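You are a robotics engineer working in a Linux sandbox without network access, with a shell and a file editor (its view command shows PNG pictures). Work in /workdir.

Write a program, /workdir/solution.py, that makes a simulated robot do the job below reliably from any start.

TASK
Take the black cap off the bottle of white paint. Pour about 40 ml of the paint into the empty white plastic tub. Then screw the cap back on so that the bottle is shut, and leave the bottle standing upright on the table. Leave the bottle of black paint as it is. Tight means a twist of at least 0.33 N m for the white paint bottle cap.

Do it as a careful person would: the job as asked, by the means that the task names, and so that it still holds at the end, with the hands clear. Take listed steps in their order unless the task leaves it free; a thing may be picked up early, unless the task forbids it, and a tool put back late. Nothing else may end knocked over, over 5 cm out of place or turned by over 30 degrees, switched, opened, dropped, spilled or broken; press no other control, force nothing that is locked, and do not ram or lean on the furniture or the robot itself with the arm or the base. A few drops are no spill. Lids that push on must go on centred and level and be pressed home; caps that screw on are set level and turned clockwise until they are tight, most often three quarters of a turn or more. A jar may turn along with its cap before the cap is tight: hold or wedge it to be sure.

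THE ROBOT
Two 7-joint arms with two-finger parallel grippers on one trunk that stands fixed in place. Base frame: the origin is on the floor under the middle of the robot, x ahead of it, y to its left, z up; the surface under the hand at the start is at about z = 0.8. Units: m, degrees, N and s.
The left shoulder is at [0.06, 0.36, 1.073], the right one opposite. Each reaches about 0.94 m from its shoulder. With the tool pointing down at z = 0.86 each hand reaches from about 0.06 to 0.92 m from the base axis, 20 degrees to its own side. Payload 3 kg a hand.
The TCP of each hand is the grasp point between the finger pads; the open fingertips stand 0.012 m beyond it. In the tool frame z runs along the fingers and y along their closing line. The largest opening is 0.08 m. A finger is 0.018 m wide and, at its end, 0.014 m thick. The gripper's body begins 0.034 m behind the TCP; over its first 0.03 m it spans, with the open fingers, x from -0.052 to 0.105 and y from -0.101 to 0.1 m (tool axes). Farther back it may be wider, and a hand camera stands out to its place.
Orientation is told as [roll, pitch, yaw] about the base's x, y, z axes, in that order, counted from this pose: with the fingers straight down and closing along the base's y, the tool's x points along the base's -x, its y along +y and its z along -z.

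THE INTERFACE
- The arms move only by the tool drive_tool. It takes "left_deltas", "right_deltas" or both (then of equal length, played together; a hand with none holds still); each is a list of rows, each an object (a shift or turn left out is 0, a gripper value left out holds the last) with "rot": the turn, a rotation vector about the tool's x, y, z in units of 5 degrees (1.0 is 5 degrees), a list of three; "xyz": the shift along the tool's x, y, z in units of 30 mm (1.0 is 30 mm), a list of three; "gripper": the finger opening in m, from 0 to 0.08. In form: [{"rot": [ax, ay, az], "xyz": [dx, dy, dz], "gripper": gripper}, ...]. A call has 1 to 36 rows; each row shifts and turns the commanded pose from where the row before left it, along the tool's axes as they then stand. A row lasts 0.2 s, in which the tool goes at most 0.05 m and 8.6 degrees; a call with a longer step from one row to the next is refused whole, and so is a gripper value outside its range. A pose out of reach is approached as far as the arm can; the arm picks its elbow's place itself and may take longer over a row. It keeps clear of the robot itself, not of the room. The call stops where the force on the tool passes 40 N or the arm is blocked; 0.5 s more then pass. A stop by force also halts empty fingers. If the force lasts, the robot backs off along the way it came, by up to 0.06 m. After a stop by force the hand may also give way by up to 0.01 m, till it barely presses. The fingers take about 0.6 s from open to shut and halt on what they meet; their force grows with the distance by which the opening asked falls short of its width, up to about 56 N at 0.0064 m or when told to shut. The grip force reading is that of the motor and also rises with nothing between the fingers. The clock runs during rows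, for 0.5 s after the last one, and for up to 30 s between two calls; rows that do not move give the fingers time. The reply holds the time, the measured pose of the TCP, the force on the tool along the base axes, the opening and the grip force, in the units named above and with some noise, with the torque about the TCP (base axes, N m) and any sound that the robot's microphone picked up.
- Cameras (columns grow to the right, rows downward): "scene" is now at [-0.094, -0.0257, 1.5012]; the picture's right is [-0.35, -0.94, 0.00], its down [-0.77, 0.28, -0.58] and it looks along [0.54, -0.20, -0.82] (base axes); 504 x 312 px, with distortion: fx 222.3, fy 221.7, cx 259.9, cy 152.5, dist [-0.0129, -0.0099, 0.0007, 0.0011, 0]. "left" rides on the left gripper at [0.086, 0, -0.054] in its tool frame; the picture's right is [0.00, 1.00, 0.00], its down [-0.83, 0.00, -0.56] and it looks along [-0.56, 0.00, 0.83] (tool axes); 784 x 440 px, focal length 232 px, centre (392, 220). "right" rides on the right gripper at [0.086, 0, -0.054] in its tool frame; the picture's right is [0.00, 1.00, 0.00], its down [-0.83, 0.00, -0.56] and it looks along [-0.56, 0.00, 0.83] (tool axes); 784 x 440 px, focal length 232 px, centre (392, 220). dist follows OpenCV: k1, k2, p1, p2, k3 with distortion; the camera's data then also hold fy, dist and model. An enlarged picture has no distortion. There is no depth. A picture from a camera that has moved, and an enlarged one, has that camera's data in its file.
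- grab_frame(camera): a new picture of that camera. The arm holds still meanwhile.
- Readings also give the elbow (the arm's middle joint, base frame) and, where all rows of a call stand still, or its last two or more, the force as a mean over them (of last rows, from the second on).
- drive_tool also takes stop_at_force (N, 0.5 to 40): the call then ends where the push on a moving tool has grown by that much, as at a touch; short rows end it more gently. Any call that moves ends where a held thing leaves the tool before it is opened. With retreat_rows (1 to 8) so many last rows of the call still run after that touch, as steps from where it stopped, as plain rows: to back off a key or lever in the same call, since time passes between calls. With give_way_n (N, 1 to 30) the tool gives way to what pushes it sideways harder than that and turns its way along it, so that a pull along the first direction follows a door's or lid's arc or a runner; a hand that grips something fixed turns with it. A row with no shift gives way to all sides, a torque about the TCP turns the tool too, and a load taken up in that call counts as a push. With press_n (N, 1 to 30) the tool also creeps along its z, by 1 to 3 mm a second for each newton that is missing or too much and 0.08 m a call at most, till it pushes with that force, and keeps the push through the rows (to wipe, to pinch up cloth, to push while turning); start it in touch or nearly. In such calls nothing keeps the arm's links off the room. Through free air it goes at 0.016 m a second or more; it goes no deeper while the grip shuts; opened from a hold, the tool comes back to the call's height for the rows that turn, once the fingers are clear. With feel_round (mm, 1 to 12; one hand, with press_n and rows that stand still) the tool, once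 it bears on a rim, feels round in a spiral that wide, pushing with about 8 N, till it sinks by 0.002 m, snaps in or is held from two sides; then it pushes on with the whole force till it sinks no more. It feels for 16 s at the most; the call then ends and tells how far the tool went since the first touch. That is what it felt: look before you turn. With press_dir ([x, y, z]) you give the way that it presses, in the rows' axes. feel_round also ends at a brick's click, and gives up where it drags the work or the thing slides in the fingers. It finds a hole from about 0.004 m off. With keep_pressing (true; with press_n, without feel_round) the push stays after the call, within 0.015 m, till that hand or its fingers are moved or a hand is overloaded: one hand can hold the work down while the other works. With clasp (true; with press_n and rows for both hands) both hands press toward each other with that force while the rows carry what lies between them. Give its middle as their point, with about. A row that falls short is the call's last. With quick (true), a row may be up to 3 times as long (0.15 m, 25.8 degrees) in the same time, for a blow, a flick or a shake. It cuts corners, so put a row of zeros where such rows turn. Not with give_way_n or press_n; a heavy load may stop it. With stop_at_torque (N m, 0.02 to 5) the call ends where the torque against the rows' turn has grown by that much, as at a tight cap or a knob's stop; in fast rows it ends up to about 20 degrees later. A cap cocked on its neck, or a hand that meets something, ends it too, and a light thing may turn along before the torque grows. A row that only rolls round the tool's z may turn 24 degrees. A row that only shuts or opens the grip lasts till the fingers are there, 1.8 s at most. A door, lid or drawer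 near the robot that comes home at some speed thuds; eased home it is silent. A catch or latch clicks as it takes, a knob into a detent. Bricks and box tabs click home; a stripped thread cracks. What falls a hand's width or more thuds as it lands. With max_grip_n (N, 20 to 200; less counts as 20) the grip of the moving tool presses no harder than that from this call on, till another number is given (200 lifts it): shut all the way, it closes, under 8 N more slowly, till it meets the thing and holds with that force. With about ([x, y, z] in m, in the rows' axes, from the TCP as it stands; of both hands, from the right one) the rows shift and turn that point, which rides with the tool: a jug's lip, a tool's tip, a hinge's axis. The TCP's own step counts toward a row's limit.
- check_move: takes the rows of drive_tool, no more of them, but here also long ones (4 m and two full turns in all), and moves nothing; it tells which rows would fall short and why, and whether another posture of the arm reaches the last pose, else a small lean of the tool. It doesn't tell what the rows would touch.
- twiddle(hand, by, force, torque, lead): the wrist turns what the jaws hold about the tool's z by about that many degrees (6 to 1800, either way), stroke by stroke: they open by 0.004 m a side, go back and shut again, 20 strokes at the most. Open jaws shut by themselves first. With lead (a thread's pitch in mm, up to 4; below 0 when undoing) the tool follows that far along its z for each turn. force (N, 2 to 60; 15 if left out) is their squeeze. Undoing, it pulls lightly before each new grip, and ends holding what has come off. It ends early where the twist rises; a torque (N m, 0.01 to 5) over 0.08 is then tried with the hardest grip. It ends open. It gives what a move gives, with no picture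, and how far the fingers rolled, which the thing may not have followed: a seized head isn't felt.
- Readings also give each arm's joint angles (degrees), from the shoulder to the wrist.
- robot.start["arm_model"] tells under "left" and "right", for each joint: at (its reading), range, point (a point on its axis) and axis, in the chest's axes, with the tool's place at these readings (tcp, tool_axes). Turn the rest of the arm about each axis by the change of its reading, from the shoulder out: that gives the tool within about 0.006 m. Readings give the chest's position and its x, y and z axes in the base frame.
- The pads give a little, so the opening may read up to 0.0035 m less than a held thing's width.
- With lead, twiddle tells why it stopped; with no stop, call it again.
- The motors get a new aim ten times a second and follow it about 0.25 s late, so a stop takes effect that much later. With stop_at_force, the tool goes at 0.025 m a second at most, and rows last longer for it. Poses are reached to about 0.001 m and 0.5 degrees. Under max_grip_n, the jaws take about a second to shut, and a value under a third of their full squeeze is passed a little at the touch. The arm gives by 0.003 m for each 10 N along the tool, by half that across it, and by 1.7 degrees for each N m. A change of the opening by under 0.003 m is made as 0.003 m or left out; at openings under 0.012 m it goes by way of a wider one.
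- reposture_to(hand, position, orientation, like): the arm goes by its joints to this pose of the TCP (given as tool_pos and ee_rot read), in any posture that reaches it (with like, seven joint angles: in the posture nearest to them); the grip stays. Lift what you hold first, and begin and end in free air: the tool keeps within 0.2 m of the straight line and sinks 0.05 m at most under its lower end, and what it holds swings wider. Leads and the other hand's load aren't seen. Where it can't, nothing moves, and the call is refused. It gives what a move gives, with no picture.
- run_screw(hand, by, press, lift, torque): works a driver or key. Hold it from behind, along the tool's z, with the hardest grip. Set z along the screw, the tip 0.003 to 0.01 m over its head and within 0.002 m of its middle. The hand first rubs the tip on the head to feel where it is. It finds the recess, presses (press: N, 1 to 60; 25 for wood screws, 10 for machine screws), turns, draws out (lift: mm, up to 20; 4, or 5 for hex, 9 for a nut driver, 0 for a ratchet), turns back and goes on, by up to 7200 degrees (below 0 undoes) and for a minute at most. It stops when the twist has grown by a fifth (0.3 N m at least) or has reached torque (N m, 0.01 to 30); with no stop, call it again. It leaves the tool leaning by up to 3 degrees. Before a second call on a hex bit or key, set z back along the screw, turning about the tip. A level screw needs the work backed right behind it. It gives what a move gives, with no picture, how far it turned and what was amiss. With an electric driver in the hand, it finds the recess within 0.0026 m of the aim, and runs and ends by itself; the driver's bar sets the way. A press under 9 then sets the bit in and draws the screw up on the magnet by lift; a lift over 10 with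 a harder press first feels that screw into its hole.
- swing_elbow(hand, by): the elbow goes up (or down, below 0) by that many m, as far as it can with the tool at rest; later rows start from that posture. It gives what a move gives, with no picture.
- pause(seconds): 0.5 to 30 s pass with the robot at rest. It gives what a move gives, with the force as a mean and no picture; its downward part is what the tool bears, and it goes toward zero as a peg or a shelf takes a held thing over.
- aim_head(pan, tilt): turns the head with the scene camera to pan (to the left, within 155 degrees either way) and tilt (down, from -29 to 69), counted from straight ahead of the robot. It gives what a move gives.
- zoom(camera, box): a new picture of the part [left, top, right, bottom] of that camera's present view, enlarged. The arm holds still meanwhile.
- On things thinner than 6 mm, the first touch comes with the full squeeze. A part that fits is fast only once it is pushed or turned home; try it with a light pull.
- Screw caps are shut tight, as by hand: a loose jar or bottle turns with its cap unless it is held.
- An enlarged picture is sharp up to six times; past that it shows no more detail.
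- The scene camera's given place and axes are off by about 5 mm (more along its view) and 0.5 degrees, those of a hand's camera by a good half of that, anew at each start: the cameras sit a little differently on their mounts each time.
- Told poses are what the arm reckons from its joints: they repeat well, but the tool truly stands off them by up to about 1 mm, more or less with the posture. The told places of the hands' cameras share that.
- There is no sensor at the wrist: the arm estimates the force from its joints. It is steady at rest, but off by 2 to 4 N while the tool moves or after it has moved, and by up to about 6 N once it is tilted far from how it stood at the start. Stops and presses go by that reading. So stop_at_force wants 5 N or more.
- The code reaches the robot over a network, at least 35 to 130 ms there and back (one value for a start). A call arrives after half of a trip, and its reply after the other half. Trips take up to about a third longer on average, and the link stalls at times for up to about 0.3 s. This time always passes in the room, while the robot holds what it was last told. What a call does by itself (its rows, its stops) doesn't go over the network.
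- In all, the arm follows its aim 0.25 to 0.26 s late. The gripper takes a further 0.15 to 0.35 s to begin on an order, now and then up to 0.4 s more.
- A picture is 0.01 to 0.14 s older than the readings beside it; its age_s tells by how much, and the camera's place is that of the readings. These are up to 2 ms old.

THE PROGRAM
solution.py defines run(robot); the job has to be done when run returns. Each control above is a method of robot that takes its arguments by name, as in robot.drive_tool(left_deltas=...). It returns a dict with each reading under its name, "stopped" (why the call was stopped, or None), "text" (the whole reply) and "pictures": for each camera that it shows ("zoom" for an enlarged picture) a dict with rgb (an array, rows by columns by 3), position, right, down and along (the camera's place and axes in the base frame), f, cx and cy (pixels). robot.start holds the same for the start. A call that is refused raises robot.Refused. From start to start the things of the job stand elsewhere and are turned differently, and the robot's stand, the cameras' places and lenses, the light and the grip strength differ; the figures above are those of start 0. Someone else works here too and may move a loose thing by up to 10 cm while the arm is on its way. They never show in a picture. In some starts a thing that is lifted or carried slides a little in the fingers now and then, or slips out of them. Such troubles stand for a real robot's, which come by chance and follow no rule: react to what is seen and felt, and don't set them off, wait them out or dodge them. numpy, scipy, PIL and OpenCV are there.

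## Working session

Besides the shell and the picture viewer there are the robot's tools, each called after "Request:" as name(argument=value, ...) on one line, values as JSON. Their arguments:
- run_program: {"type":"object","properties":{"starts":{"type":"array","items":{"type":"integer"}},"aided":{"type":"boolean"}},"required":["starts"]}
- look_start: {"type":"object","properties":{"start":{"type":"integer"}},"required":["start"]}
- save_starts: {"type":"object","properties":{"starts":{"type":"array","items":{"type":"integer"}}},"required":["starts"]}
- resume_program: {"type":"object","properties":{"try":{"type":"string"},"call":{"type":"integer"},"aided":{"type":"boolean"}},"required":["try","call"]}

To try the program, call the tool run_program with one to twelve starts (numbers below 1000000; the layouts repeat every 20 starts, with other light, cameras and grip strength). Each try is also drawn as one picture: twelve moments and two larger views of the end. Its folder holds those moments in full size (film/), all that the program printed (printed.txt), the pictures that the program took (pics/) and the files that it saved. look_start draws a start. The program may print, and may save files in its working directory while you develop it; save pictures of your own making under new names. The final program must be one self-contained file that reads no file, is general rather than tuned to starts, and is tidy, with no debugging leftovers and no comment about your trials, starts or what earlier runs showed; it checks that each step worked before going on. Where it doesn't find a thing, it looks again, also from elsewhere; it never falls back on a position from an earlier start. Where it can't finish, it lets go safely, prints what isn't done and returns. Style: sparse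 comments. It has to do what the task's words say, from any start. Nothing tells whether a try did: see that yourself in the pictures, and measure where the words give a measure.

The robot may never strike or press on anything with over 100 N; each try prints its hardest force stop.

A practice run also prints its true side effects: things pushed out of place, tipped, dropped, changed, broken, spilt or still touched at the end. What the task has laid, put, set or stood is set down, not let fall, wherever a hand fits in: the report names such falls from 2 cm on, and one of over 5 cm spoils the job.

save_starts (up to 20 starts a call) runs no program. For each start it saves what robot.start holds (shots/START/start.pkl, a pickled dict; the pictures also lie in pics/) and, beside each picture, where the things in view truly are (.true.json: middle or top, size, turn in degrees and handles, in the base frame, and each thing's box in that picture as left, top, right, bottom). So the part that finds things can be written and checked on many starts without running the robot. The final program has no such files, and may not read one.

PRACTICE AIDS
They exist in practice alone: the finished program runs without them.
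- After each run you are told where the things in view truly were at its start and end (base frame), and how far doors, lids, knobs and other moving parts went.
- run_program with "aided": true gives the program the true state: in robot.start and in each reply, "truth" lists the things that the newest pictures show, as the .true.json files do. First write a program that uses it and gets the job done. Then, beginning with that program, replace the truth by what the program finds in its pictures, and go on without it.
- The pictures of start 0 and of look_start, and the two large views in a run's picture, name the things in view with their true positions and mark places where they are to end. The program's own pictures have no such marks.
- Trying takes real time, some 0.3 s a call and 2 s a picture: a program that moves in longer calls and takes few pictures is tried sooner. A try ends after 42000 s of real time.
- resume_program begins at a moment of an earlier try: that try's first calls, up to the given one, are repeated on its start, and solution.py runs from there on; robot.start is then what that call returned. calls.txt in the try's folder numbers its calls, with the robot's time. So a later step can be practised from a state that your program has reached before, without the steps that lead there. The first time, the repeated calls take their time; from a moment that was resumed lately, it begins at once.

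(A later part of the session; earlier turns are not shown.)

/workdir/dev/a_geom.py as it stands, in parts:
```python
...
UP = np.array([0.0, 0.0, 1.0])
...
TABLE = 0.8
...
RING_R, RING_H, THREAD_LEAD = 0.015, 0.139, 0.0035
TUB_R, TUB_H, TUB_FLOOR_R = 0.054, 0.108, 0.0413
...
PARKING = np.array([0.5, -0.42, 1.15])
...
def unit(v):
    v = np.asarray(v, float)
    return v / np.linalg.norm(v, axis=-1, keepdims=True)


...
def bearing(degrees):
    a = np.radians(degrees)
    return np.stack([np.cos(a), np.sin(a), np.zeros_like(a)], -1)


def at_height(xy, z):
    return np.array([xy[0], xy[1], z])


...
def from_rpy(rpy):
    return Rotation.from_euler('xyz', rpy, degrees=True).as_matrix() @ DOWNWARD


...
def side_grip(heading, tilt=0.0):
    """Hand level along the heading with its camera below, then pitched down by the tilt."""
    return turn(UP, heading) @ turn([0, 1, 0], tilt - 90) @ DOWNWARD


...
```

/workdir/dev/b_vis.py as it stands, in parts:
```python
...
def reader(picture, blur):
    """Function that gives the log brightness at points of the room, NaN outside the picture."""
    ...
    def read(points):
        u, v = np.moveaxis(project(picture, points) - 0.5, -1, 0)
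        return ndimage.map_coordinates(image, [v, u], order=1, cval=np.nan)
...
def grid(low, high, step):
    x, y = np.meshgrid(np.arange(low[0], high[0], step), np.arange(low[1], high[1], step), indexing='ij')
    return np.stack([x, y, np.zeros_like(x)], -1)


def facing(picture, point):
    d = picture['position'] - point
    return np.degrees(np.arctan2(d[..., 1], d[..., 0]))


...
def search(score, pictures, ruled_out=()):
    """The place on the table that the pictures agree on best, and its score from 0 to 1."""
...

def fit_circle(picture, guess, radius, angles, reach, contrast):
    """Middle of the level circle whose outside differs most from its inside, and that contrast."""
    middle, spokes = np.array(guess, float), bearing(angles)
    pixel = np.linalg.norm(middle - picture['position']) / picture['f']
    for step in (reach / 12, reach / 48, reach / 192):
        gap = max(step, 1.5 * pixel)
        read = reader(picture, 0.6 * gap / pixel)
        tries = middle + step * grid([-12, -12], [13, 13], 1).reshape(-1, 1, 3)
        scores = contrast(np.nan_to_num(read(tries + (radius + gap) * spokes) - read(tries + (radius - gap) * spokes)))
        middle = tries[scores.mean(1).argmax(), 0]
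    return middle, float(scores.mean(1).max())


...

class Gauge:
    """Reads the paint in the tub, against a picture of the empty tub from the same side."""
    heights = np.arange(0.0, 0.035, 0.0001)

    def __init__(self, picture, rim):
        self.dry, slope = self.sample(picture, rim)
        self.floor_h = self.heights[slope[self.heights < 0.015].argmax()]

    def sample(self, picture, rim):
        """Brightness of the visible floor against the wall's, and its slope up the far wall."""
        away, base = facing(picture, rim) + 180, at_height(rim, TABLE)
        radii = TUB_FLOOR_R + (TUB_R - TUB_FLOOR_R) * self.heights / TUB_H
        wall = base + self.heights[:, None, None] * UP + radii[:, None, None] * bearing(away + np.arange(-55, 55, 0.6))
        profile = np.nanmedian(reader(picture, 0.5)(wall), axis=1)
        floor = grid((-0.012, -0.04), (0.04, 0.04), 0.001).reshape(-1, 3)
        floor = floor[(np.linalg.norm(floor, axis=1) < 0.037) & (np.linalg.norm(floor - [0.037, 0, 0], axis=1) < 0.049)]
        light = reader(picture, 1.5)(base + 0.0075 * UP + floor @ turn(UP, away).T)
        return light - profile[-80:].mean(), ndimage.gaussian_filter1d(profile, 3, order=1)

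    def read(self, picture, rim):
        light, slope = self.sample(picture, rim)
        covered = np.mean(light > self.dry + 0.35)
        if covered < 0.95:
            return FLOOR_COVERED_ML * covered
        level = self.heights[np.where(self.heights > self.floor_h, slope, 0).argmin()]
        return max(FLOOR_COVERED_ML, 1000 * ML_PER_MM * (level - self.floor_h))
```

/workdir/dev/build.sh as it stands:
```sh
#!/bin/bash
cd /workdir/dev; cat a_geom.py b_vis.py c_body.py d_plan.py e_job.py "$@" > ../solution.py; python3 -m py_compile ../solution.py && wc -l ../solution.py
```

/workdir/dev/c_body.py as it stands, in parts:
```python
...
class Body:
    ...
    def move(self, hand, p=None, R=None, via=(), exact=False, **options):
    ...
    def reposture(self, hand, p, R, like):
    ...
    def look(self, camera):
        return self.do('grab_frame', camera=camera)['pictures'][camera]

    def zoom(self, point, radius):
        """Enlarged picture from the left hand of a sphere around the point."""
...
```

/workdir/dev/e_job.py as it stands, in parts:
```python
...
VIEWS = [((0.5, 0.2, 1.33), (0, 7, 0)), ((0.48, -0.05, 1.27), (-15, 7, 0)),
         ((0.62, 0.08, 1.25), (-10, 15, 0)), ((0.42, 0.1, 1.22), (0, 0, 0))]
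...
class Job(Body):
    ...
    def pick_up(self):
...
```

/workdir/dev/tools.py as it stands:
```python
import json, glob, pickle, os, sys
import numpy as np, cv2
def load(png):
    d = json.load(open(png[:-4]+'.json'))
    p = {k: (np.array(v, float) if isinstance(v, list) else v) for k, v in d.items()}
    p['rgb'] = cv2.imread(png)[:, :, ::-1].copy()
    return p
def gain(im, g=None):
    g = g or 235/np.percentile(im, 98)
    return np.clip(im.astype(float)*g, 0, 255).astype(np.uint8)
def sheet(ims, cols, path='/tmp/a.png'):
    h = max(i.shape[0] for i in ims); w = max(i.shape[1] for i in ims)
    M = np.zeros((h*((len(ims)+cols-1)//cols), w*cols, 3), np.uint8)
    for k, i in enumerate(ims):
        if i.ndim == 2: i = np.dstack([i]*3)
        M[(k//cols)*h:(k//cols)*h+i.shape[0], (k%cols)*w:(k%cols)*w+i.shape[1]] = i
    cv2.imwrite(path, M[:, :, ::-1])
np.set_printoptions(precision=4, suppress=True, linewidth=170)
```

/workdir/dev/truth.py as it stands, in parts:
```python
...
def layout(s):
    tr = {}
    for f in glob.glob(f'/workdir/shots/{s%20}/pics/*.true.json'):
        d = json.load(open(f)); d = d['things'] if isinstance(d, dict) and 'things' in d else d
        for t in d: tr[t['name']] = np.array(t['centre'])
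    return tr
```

View /workdir/runs/017_start0/film.png

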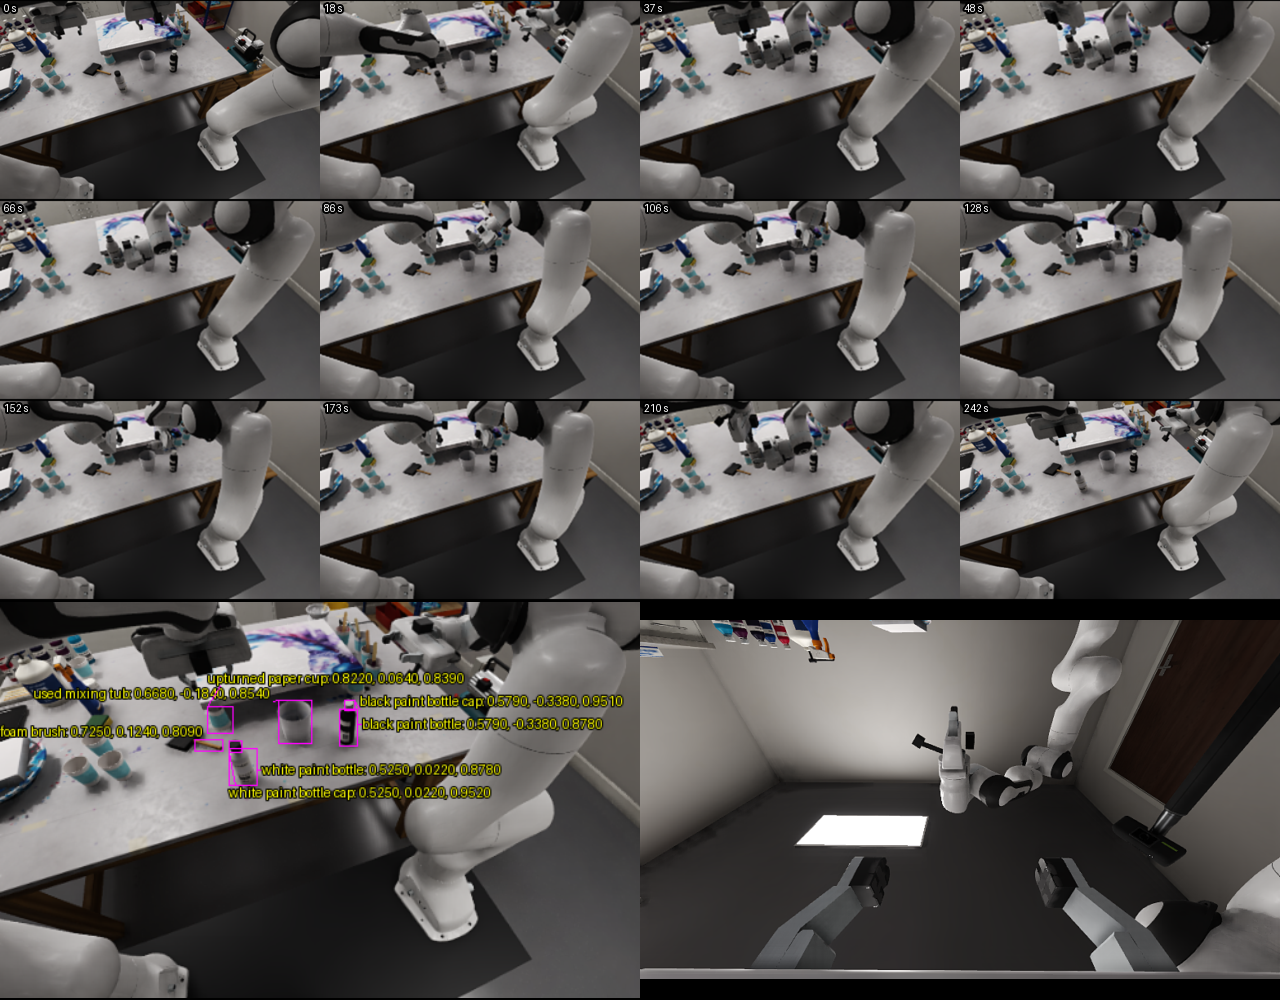

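```bash
cd /workdir; sed -n '/^uncap/,$p' runs/017_start9/log.txt | cut -c1-200 | sed 's/w 0.0.*tle/tle/'
cat > /tmp/g.py <<'E'
import sys,re; sys.path.insert(0,'dev')
from tools import *
for f in ('a_geom','b_vis'): exec(open(f'dev/{f}.py').read())
def series(d):
    out=[]
    for l in open(d+'/log.txt'):
        m=re.search(r'measure (\w+) call (\d+) ml (\S+) tilt (\S+) model \S+ rim \(\[\s*(\S+)\s+(\S+)',l)
        if m: out.append((int(m[2]),float(m[3]),float(m[4]),np.array([float(m[5])/1000,float(m[6])/1000,0.908])))
    return out
def pic(d,n):
    fs=sorted(glob.glob(d+'/pics/*zoom.png'))
    return fs
if __name__=='__main__':
    ims=[]
    for d in sys.argv[1:]:
        S=series(d); print(d,[s[0] for s in S],[f[-12:-9] for f in pic(d,0)])
E
python3 /tmp/g.py runs/017_start0
```

```text
uncap () -> None | t 64.2 tle/r [-18   0  -1] t0 y-45 cap/l [0 1 6] t0 y-104 L [ 500.9   -0.5 1220. ] yaw 70 F [0.5, -0.2, -1.7] Tz 0.01 -0.01 
   search (tub_score ({} {}) ()) -> ([ 544. -312.    0.] 0.9318)
   search (black_bottle_score ({} {})) -> ([ 728. -348.    0.] 0.3629)
   plan_heading ({} [ 544. -312.    0.] () <>) -> 90
   measure True call 57 ml 0.0 tilt 50.2 model 251 rim ([ 542.8 -312.2  908. ] 0.5332) floor 6.0 t 88.4 tle/r [-18   0   0] t51 y-32 cap/l [1 1 6] t33 y-125
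   measure True call 60 ml 0.0 tilt 55.1 model 247 rim ([ 542.9 -312.2  908. ] 0.5314) floor 6.0 t 92.2 tle/r [-18   1   0] t55 y-29 cap/l [0 1 5] t33 y-125
   measure True call 63 ml 0.0 tilt 60.2 model 240 rim ([ 542.8 -312.3  908. ] 0.5208) floor 6.0 t 96.0 tle/r [-18   0  -1] t61 y-26 cap/l [1 1 6] t33 y-125
   measure True call 66 ml 0.0 tilt 64.9 model 231 rim ([ 542.5 -312.4  908. ] 0.5325) floor 6.0 t 99.8 tle/r [-18   0  -1] t65 y-22 cap/l [0 1 5] t33 y-125
   measure True call 69 ml 0.0 tilt 68.3 model 223 rim ([ 542.8 -312.2  908. ] 0.5322) floor 6.0 t 103.5 tle/r [-18   0   0] t69 y-20 cap/l [0 1 5] t33 y-125
   measure True call 72 ml 0.0 tilt 70.8 model 214 rim ([ 543.  -312.1  908. ] 0.5409) floor 6.0 t 107.3 tle/r [-19   1   0] t71 y-18 cap/l [0 1 5] t33 y-125
   measure True call 75 ml 0.0 tilt 73.0 model 204 rim ([ 542.5 -312.2  908. ] 0.5262) floor 6.0 t 111.1 tle/r [-19   1  -1] t73 y-16 cap/l [0 1 5] t33 y-125
   measure True call 78 ml 0.0 tilt 74.3 model 197 rim ([ 542.6 -312.3  908. ] 0.5401) floor 6.0 t 114.9 tle/r [-18   1   0] t75 y-15 cap/l [0 1 5] t33 y-125
   measure True call 81 ml 0.0 tilt 75.8 model 188 rim ([ 542.8 -312.2  908. ] 0.5326) floor 6.0 t 118.7 tle/r [-19   1   0] t76 y-13 cap/l [1 1 6] t33 y-125
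   measure True call 84 ml 0.0 tilt 76.7 model 181 rim ([ 542.6 -312.1  908. ] 0.5412) floor 6.0 t 122.6 tle/r [-18   1   0] t77 y-12 cap/l [1 1 6] t33 y-125
   measure True call 87 ml 0.0 tilt 77.6 model 173 rim ([ 542.8 -312.1  908. ] 0.5454) floor 6.0 t 126.3 tle/r [-18   1   0] t78 y-12 cap/l [0 1 5] t33 y-125
   measure True call 90 ml 0.0 tilt 78.6 model 164 rim ([ 543.  -312.8  908. ] 0.546) floor 6.0 t 130.1 tle/r [-19   1   0] t79 y-11 cap/l [1 1 6] t33 y-125
   measure True call 93 ml 0.0 tilt 79.2 model 158 rim ([ 542.6 -312.2  908. ] 0.5477) floor 6.0 t 133.9 tle/r [-18   1   0] t80 y-10 cap/l [0 1 5] t33 y-125
   measure True call 96 ml 0.0 tilt 80.4 model 147 rim ([ 542.5 -312.2  908. ] 0.5592) floor 6.0 t 137.7 tle/r [-19   0   0] t81 y-9 cap/l [1 1 6] t33 y-125
   measure True call 99 ml 0.0 tilt 80.9 model 142 rim ([ 543.1 -312.7  908. ] 0.5382) floor 6.0 t 141.4 tle/r [-19   0  -1] t81 y-8 cap/l [1 1 6] t33 y-125
   measure True call 102 ml 0.0 tilt 81.9 model 132 rim ([ 543.  -312.1  908. ] 0.5372) floor 6.0 t 145.2 tle/r [-18   0   0] t82 y-7 cap/l [1 1 6] t33 y-125
   measure True call 105 ml 3.5 tilt 82.4 model 127 rim ([ 543.  -312.2  908. ] 0.5324) floor 6.0 t 149.2 tle/r [-19   0  -1] t83 y-7 cap/l [1 1 6] t33 y-125
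   measure True call 108 ml 7.0 tilt 83.4 model 116 rim ([ 543.  -312.8  908. ] 0.5357) floor 6.0 t 152.9 tle/r [-18   0   0] t84 y-6 cap/l [1 1 6] t33 y-125
   measure True call 111 ml 17.2 tilt 83.9 model 111 rim ([ 544.9 -312.   908. ] 0.5506) floor 6.0 t 156.7 tle/r [-18   0   0] t84 y-6 cap/l [1 1 6] t33 y-125
   measure True call 114 ml 17.4 tilt 83.9 model 111 rim ([ 543.2 -312.7  908. ] 0.5531) floor 6.0 t 160.5 tle/r [-18   0   0] t84 y-6 cap/l [1 1 6] t33 y-125
   measure True call 117 ml 19.4 tilt 84.4 model 106 rim ([ 543.1 -312.7  908. ] 0.5611) floor 6.0 t 164.2 tle/r [-18   0   0] t85 y-5 cap/l [1 1 6] t33 y-125
   measure True call 120 ml 24.8 tilt 84.8 model 102 rim ([ 543.  -312.9  908. ] 0.5494) floor 6.0 t 168.2 tle/r [-18   0   0] t85 y-5 cap/l [1 1 6] t33 y-125
   measure True call 123 ml 29.7 tilt 84.8 model 102 rim ([ 543.  -312.6  908. ] 0.5575) floor 6.0 t 172.0 tle/r [-18   0   0] t85 y-5 cap/l [1 1 6] t33 y-125
   measure True call 126 ml 31.3 tilt 84.8 model 102 rim ([ 543.2 -312.4  908. ] 0.5572) floor 6.0 t 175.8 tle/r [-18   0   0] t85 y-5 cap/l [1 1 6] t33 y-125
   measure True call 129 ml 32.9 tilt 84.8 model 102 rim ([ 543.  -312.1  908. ] 0.5515) floor 6.0 t 179.5 tle/r [-19   1  -1] t85 y-5 cap/l [1 1 6] t33 y-125
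   measure True call 132 ml 31.9 tilt 85.3 model 97 rim ([ 545.  -312.1  908. ] 0.5687) floor 6.0 t 183.3 tle/r [-18   0   0] t86 y-4 cap/l [1 1 6] t33 y-125
   measure True call 135 ml 36.7 tilt 85.3 model 97 rim ([ 543.  -312.8  908. ] 0.5729) floor 6.0 t 187.0 tle/r [-18   0   0] t86 y-4 cap/l [1 1 6] t33 y-125
   measure True call 138 ml 34.6 tilt 79.1 model 159 rim ([ 542.5 -312.3  908. ] 0.5476) floor 6.0 t 191.8 tle/r [-18   1   0] t79 y-10 cap/l [1 1 6] t33 y-125
   measure True call 141 ml 34.0 tilt 85.1 model 99 rim ([ 545. -312.  908.] 0.5651) floor 6.0 t 195.6 tle/r [-18   1   0] t86 y-4 cap/l [1 1 6] t33 y-125
   measure True call 144 ml 33.5 tilt 85.1 model 99 rim ([ 543.  -312.1  908. ] 0.5606) floor 6.0 t 199.3 tle/r [-18   1   0] t86 y-4 cap/l [1 1 6] t33 y-125
   measure True call 147 ml 35.1 tilt 85.6 model 94 rim ([ 543.3 -312.6  908. ] 0.567) floor 6.0 t 203.1 tle/r [-18   1   0] t86 y-4 cap/l [1 1 6] t33 y-125
   measure True call 150 ml 33.5 tilt 85.6 model 94 rim ([ 544.9 -312.   908. ] 0.5661) floor 6.0 t 206.9 tle/r [-18   1   0] t86 y-4 cap/l [1 1 6] t33 y-125
   measure True call 153 ml 34.6 tilt 85.6 model 94 rim ([ 543.  -312.9  908. ] 0.5698) floor 6.0 t 210.6 tle/r [-18   1   0] t86 y-4 cap/l [1 1 6] t33 y-125
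   measure True call 156 ml 32.9 tilt 85.6 model 94 rim ([ 545. -312.  908.] 0.5664) floor 6.0 t 214.4 tle/r [-18   1   0] t86 y-4 cap/l [1 1 6] t33 y-125
   measure True call 159 ml 33.5 tilt 85.6 model 94 rim ([ 544.9 -312.   908. ] 0.5706) floor 6.0 t 218.1 tle/r [-18   1   0] t86 y-4 cap/l [1 1 6] t33 y-125
   measure True call 162 ml 33.5 tilt 86.1 model 89 rim ([ 543.1 -312.7  908. ] 0.5772) floor 6.0 t 221.9 tle/r [-18   0   0] t87 y-3 cap/l [1 1 6] t33 y-125
   measure True call 165 ml 41.0 tilt 86.1 model 89 rim ([ 545. -312.  908.] 0.5731) floor 6.0 t 225.7 tle/r [-18   0   0] t87 y-3 cap/l [1 1 6] t33 y-125
   measure True call 168 ml 42.1 tilt 80.1 model 150 rim ([ 542.7 -312.2  908. ] 0.5647) floor 6.0 t 230.4 tle/r [-18   0   0] t81 y-9 cap/l [1 1 6] t33 y-125
dose (90) -> True | t 235.8 tle/r [-18   0   0] t35 y-39 cap/l [0 1 5] t33 y-125 L [ 513.8 -158.8 1090.7] yaw 50 F [0.4, 2.0, 0.1] Tz -0.02 -0.22 
pour () -> None | t 241.8 tle/r [-18   0  -1] t0 y-45 cap/l [0 0 5] t0 y-175 L [ 499.6  201.1 1328.3] yaw 0 F [0.3, -0.7, -0.3] Tz 0.01 -0.44 
   call 173 drive_tool [] t 242.6 tle/r [-18   1  -1] t0 y-45 cap/l [ 0 -1  6] t0 y-175 L [ 500.7  199.8 1330.2] yaw 0 F [-0.1, 0.6, -0.2] Tz -0.03 -0.41  
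   fit_ring ({} [ 500.7   -0.5 1159.8] 0.02) -> ([ 501.5   -0.9 1159.8] 0.5485)
   fit_ring ({} [ 500.7   -0.5 1159.8] 0.02) -> ([ 500.8    1.5 1159.8] 0.6017)
locate_ring (70) -> None | t 254.6 tle/r [-18   0   0] t0 y-45 cap/l [0 0 6] t0 y-105 L [ 501.5   -1.  1210.7] yaw 70 F [-1.1, 0.9, -0.5] Tz -0.02 -0.2 
   call 185 drive_tool ['stop_at_force'] t 260.1 tle/r [-18   0  -1] t0 y-45 cap/l [0 1 6] t0 y-105 L [ 501.    -0.5 1178.8] yaw 70 F [-1.5, 0.5, -0.7] Tz 0.13 -0.24 stopped in row 16 
   call 186 drive_tool ['press_n', 'stop_at_torque'] t 267.9 tle/r [-18   0  -1] t0 y-45 cap/l [-2  0  6] t0 y75 L [ 500.9    0.3 1175.8] yaw -110 F [0.5, 0.7, 4.8] Tz 0.02 -0.2  
   call 187 drive_tool ['press_n', 'stop_at_torque'] t 272.2 tle/r [-18   0   0] t0 y-46 cap/l [-1  1  6] t0 y-10 L [ 502.1    0.3 1174.9] yaw -195 F [-0.9, 0.6, 0.8] Tz -0.04 -0.13 st
   call 188 drive_tool [] t 273.1 tle/r [-19   0   0] t0 y-46 cap/l [-1  1  6] t0 y-13 L [ 502.7    0.4 1174.9] yaw -198 F [-0.1, -0.2, -0.1] Tz 0.58 -0.81  
   call 189 drive_tool [] t 274.0 tle/r [-19   0  -1] t0 y-46 cap/l [-1  1  6] t0 y-18 L [ 502.5    0.1 1174.8] yaw -203 F [0.9, 0.7, 1.1] Tz 0.72 -1.06  
screw_home (0.24) -> True | t 274.0 tle/r [-19   0  -1] t0 y-46 cap/l [-1  1  6] t0 y-18 L [ 502.5    0.1 1174.8] yaw -203 F [0.9, 0.7, 1.1] Tz 0.72 -1.06 
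recap () -> None | t 274.0 tle/r [-19   0  -1] t0 y-46 cap/l [-1  1  6] t0 y-18 L [ 502.5    0.1 1174.8] yaw -203 F [0.9, 0.7, 1.1] Tz 0.72 -1.06 
grip (left 0.06) -> 0.0605 | t 275.2 tle/r [-18   0   1] t3 y-45 L [ 501.9    0.1 1175.5] yaw -203 F [0.2, -0.6, 0.8] Tz 0.0 -0.19 
grip (left 0 35) -> 0.0298 | t 279.1 tle/r [-17   0   0] t1 y-46 cap/l [-1  1  8] t1 y-17 L [ 501.6    0.6 1177.4] yaw -180 F [0.4, 2.2, 2.0] Tz -0.07 -0.3 
grip (right 0.08) -> 0.08 | t 280.1 tle/l [-1  1 82] t1 y-46 cap/l [-1  0  9] t1 y-17 L [ 501.1    0.2 1175.9] yaw -180 F [0.0, -0.1, 1.9] Tz -0.02 -0.17 
   call 197 drive_tool ['stop_at_force'] t 291.4 tle/l [-1  2 82] t1 y-46 cap/l [-1  0  8] t1 y-17 L [ 454.  -117.6  960.2] yaw -180 F [-0.9, 1.1, 1.3] Tz 0.17 -0.19 stopped in row 13 (l
grip (left 0.06) -> 0.0598 | t 292.6 w 0.0598 0.08 L [ 454.  -117.6  960.2] yaw -180 F [-0.8, 0.9, 1.1] Tz 0.18 -0.2 
stand ([ 453.5 -116.9  939. ] 0.156) -> None | t 294.0 w 0.0598 0.08 L [ 452.9 -116.3  988.8] yaw -180 F [-0.5, 0.2, -0.2] Tz -0.18 -0.19 
   fit_ring ({} [ 453.5 -116.9  939. ] 0.02) -> ([ 452.6 -121.4  939. ] 0.7969)
put_back () -> None | t 296.1 w 0.0598 0.08 L [ 453.9 -116.6 1150.1] yaw -180 F [0.0, 0.5, -1.0] Tz -0.12 -0.18 
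runs/017_start0 [58, 61, 64, 67, 70, 73, 76, 79, 82, 85, 88, 91, 94, 97, 100, 103, 106, 109, 112, 115, 118, 121, 124, 127] ['011', '013', '017', '021', '041', '045', '070', '072', '076', '079', '083', '086', '090', '093', '097', '100', '104', '107', '111', '114', '118', '121', '125', '128', '131', '135', '138', '142', '145', '148', '152', '163', '167', '192']
```

```bash
cd /workdir; cat > /tmp/g.py <<'E'
import sys,re; sys.path.insert(0,'dev')
from tools import *
for f in ('a_geom','b_vis'): exec(open(f'dev/{f}.py').read())
def zooms(d):
    Z=[load(f) for f in sorted(glob.glob(d+'/pics/*zoom.png'))]
    tub=[z for z in Z if z['position'][2]>1.15 and z['position'][2]<1.19 and z['position'][2]<1.18]
    return tub,[z for z in Z if not any(z is t for t in tub)]
if __name__=='__main__':
    ims=[]
    for d in sys.argv[1:]:
        T,R=zooms(d)
        for z in (T[1],T[len(T)*2//3],T[-1],R[-3],R[-2],R[3]):
            im=gain(z['rgb']); s=440/im.shape[0]; im=cv2.resize(im,None,fx=s,fy=s); w=im.shape[1]
            ims.append(im[:,max(0,w//2-220):w//2+220])
    sheet(ims,3)
E
python3 /tmp/g.py runs/017_start0 runs/017_start9; cat runs/017_start0/pics/072_zoom.json
```

```text
{"position": [0.5535, -0.0802, 1.1722], "right": [-0.8758, 0.2814, -0.3922], "down": [0.2429, 0.959, 0.1456], "along": [0.4171, 0.0323, -0.9083], "f": 902.1, "cx": 401.7, "cy": 556.8, "age_s": 0.034}
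```

View /tmp/a.png

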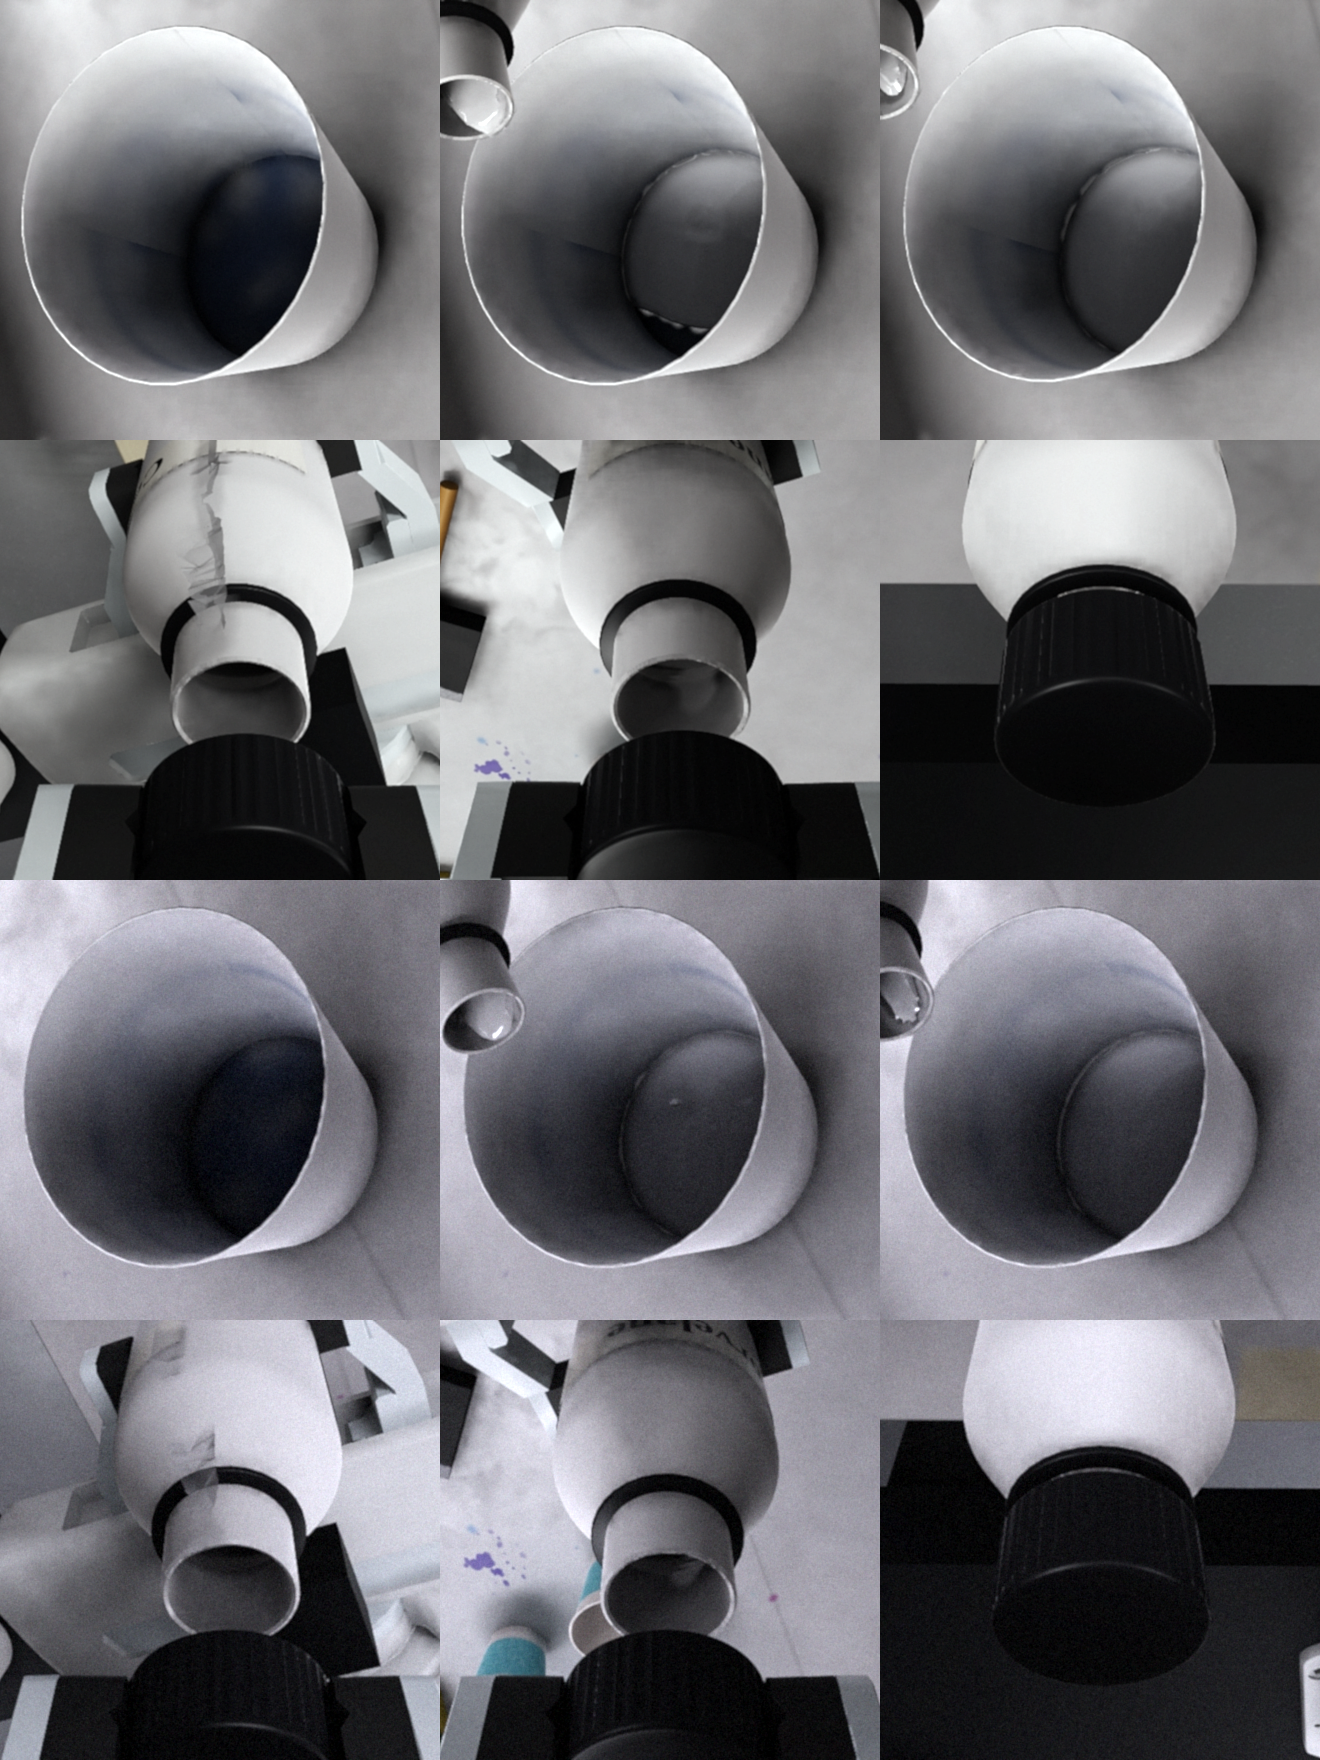

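```bash
cd /workdir; cat > /tmp/h.py <<'E'
import sys; sys.path.insert(0,'/tmp')
from g import *
T,R=zooms(sys.argv[1]); ims=[]
for z in T[int(sys.argv[2]):]:
    im=gain(z['rgb']); ims.append(cv2.resize(im,None,fx=0.5,fy=0.5,interpolation=cv2.INTER_AREA))
print(T[1]['rgb'].shape); sheet(ims,4)
E
python3 /tmp/h.py runs/017_start0 9; ls runs/017_start0/film; cat runs/017_start0/printed.txt
```

```text
(440, 784, 3)
00_0s.png
01_18s.png
02_37s.png
03_48s.png
04_66s.png
05_86s.png
06_106s.png
07_128s.png
08_152s.png
09_173s.png
10_210s.png
11_242s.png
Poured about 36 ml.
```

View /tmp/a.png

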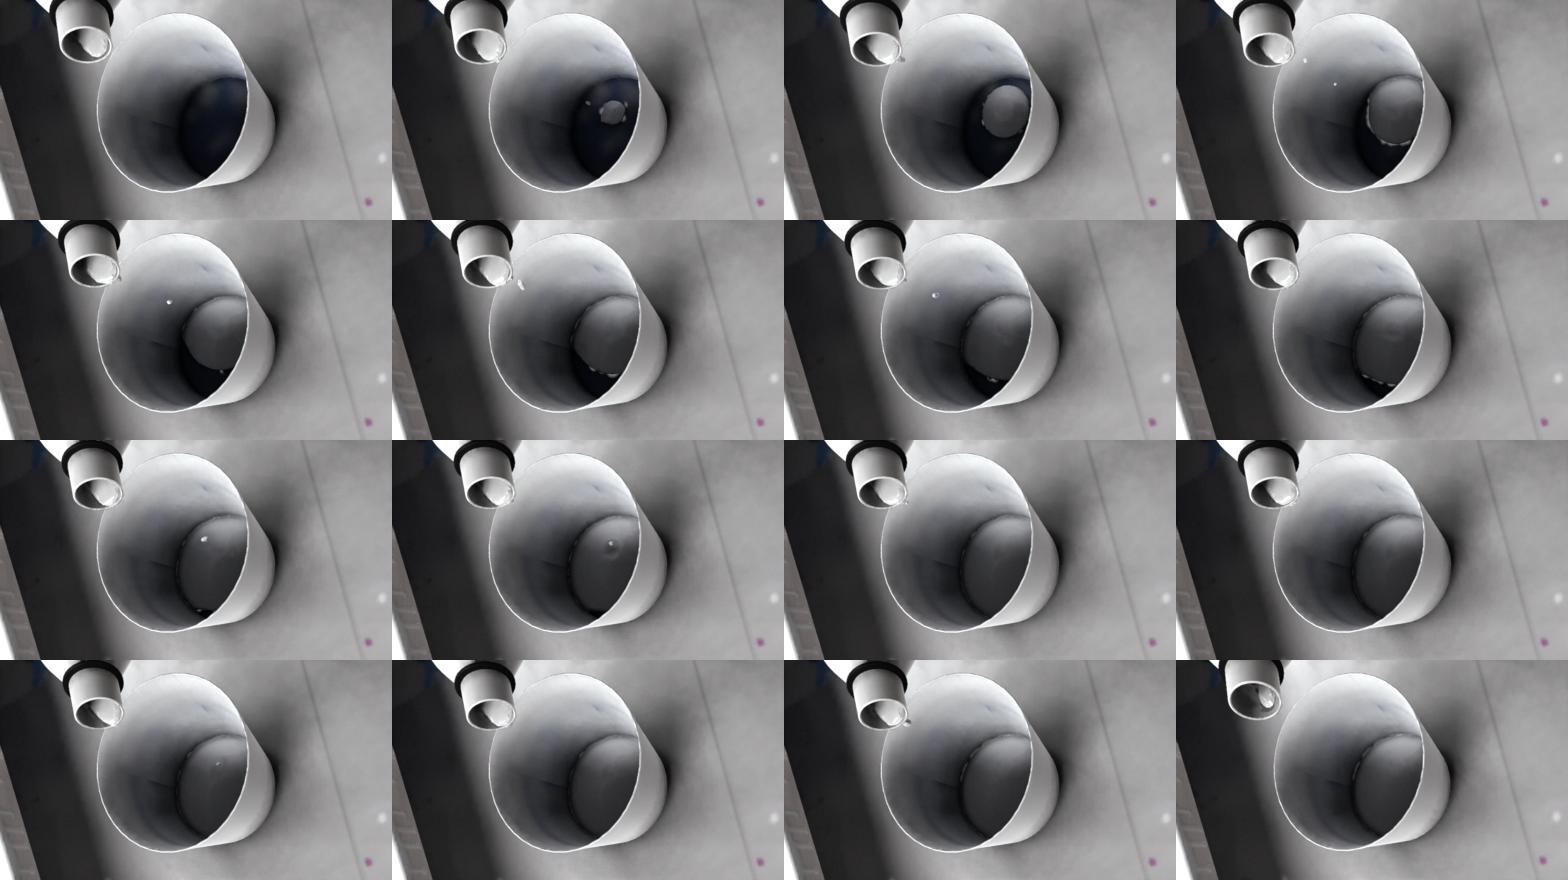

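```bash
cd /workdir; python3 - <<'E'
p='dev/b_vis.py'; s=open(p).read()
old=s[s.index('def fit_circle'):s.index('class Gauge')]
new='''def fit_circle(picture, guess, radii, angles, reach, contrast):
    """Middle of the level circle whose outside differs most from its inside, and that contrast."""
    middle, spokes, radii = np.array(guess, float), bearing(angles), np.resize(radii, (len(angles), 1))
    pixel = np.linalg.norm(middle - picture['position']) / picture['f']
    for step in (reach / 12, reach / 48, reach / 192):
        gap = max(step, 2.5 * pixel)
        read = reader(picture, 0.5 * gap / pixel)
        tries = middle + step * grid([-12, -12], [13, 13], 1).reshape(-1, 1, 3)
        scores = contrast(np.nan_to_num(read(tries + (radii + gap) * spokes) - read(tries + (radii - gap) * spokes)))
        middle = tries[scores.mean(1).argmax(), 0]
    return middle, float(scores.mean(1).max())


def fit_ring(picture, guess, reach):
    """The black ring under the cap, by its edge on the white shoulder."""
    angles = facing(picture, guess) + np.arange(-70, 71, 4)
    return fit_circle(picture, guess, RING_R, angles, reach, np.tanh)


def fit_rim(picture, tub, reach):
    radii = TUB_R + np.array([-0.001, 0, 0.001])
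    return fit_circle(picture, at_height(tub, TABLE + TUB_H), radii, np.arange(0, 360, 1.5), reach,
                      lambda change: np.tanh(8 * np.abs(change)))


'''
s=s.replace(old,new); open(p,'w').write(s)
E
cat > /tmp/k.py <<'E'
import sys; sys.path.insert(0,'/tmp')
from g import *; from truth import layout
for d in sys.argv[1:]:
    s=int(d.split('start')[1]); t=layout(s)['used mixing tub']
    T,R=zooms(d)
    r=[fit_rim(z,t,0.008) for z in T[1::3]]
    print(d,'rim',np.round(np.mean([x[0] for x in r],0)-t,4)[:2],np.round(np.ptp([x[0] for x in r],axis=0)*1000,1),np.round([x[1] for x in r],2),'false',np.round([fit_rim(T[0],t+o,0.02)[1] for o in 0.05*bearing(np.arange(0,360,60))],2))
    o=[]
    for z in R:
        tcp=z['position']+0.086*unit(z['along']*[1,1,0])-0.054*UP
        g=at_height(tcp,0.939 if tcp[2]<1.1 else 1.158)
        m,c=fit_ring(z,g,0.02); o.append('%.2f'%c)
    print(o)
E
python3 /tmp/k.py runs/017_start0 runs/017_start9
cat > dev/x1.py <<'E'
def run(robot):
    job = Job(robot)
    job.move('right', (0.45, -0.35, 1.25))
    job.reposture('right', PARKING, side_grip(90), [0, 5, -25, 135, 65, 105, -141])
    for p, rpy in VIEWS[::-1]:
        job.move('left', p, from_rpy(rpy)); job.look('left')
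    job.move = lambda hand, *a, **k: None if hand == 'right' else Job.move(job, hand, *a, **k)
    job.reposture = lambda *a: None
    job.pick_up()
E
dev/build.sh spy.py x1.py
```

```text
runs/017_start0 rim [-0.0038  0.0025] [0.5 2.  0. ] [0.65 0.64 0.64 0.65 0.65 0.65 0.65 0.65] false [0.35 0.46 0.45 0.48 0.31 0.44]
['0.91', '0.87', '0.90', '0.79', '0.81', '0.88', '0.68', '0.85', '0.90']
runs/017_start9 rim [0.0019 0.0028] [0.6 0.5 0. ] [0.66 0.66 0.66 0.66 0.68 0.67 0.69 0.7  0.7  0.68 0.71 0.71 0.69] false [0.31 0.39 0.45 0.41 0.3  0.32]
['0.89', '0.86', '0.89', '0.76', '0.81', '0.89', '0.72', '0.80', '0.89']
832 ../solution.py
```

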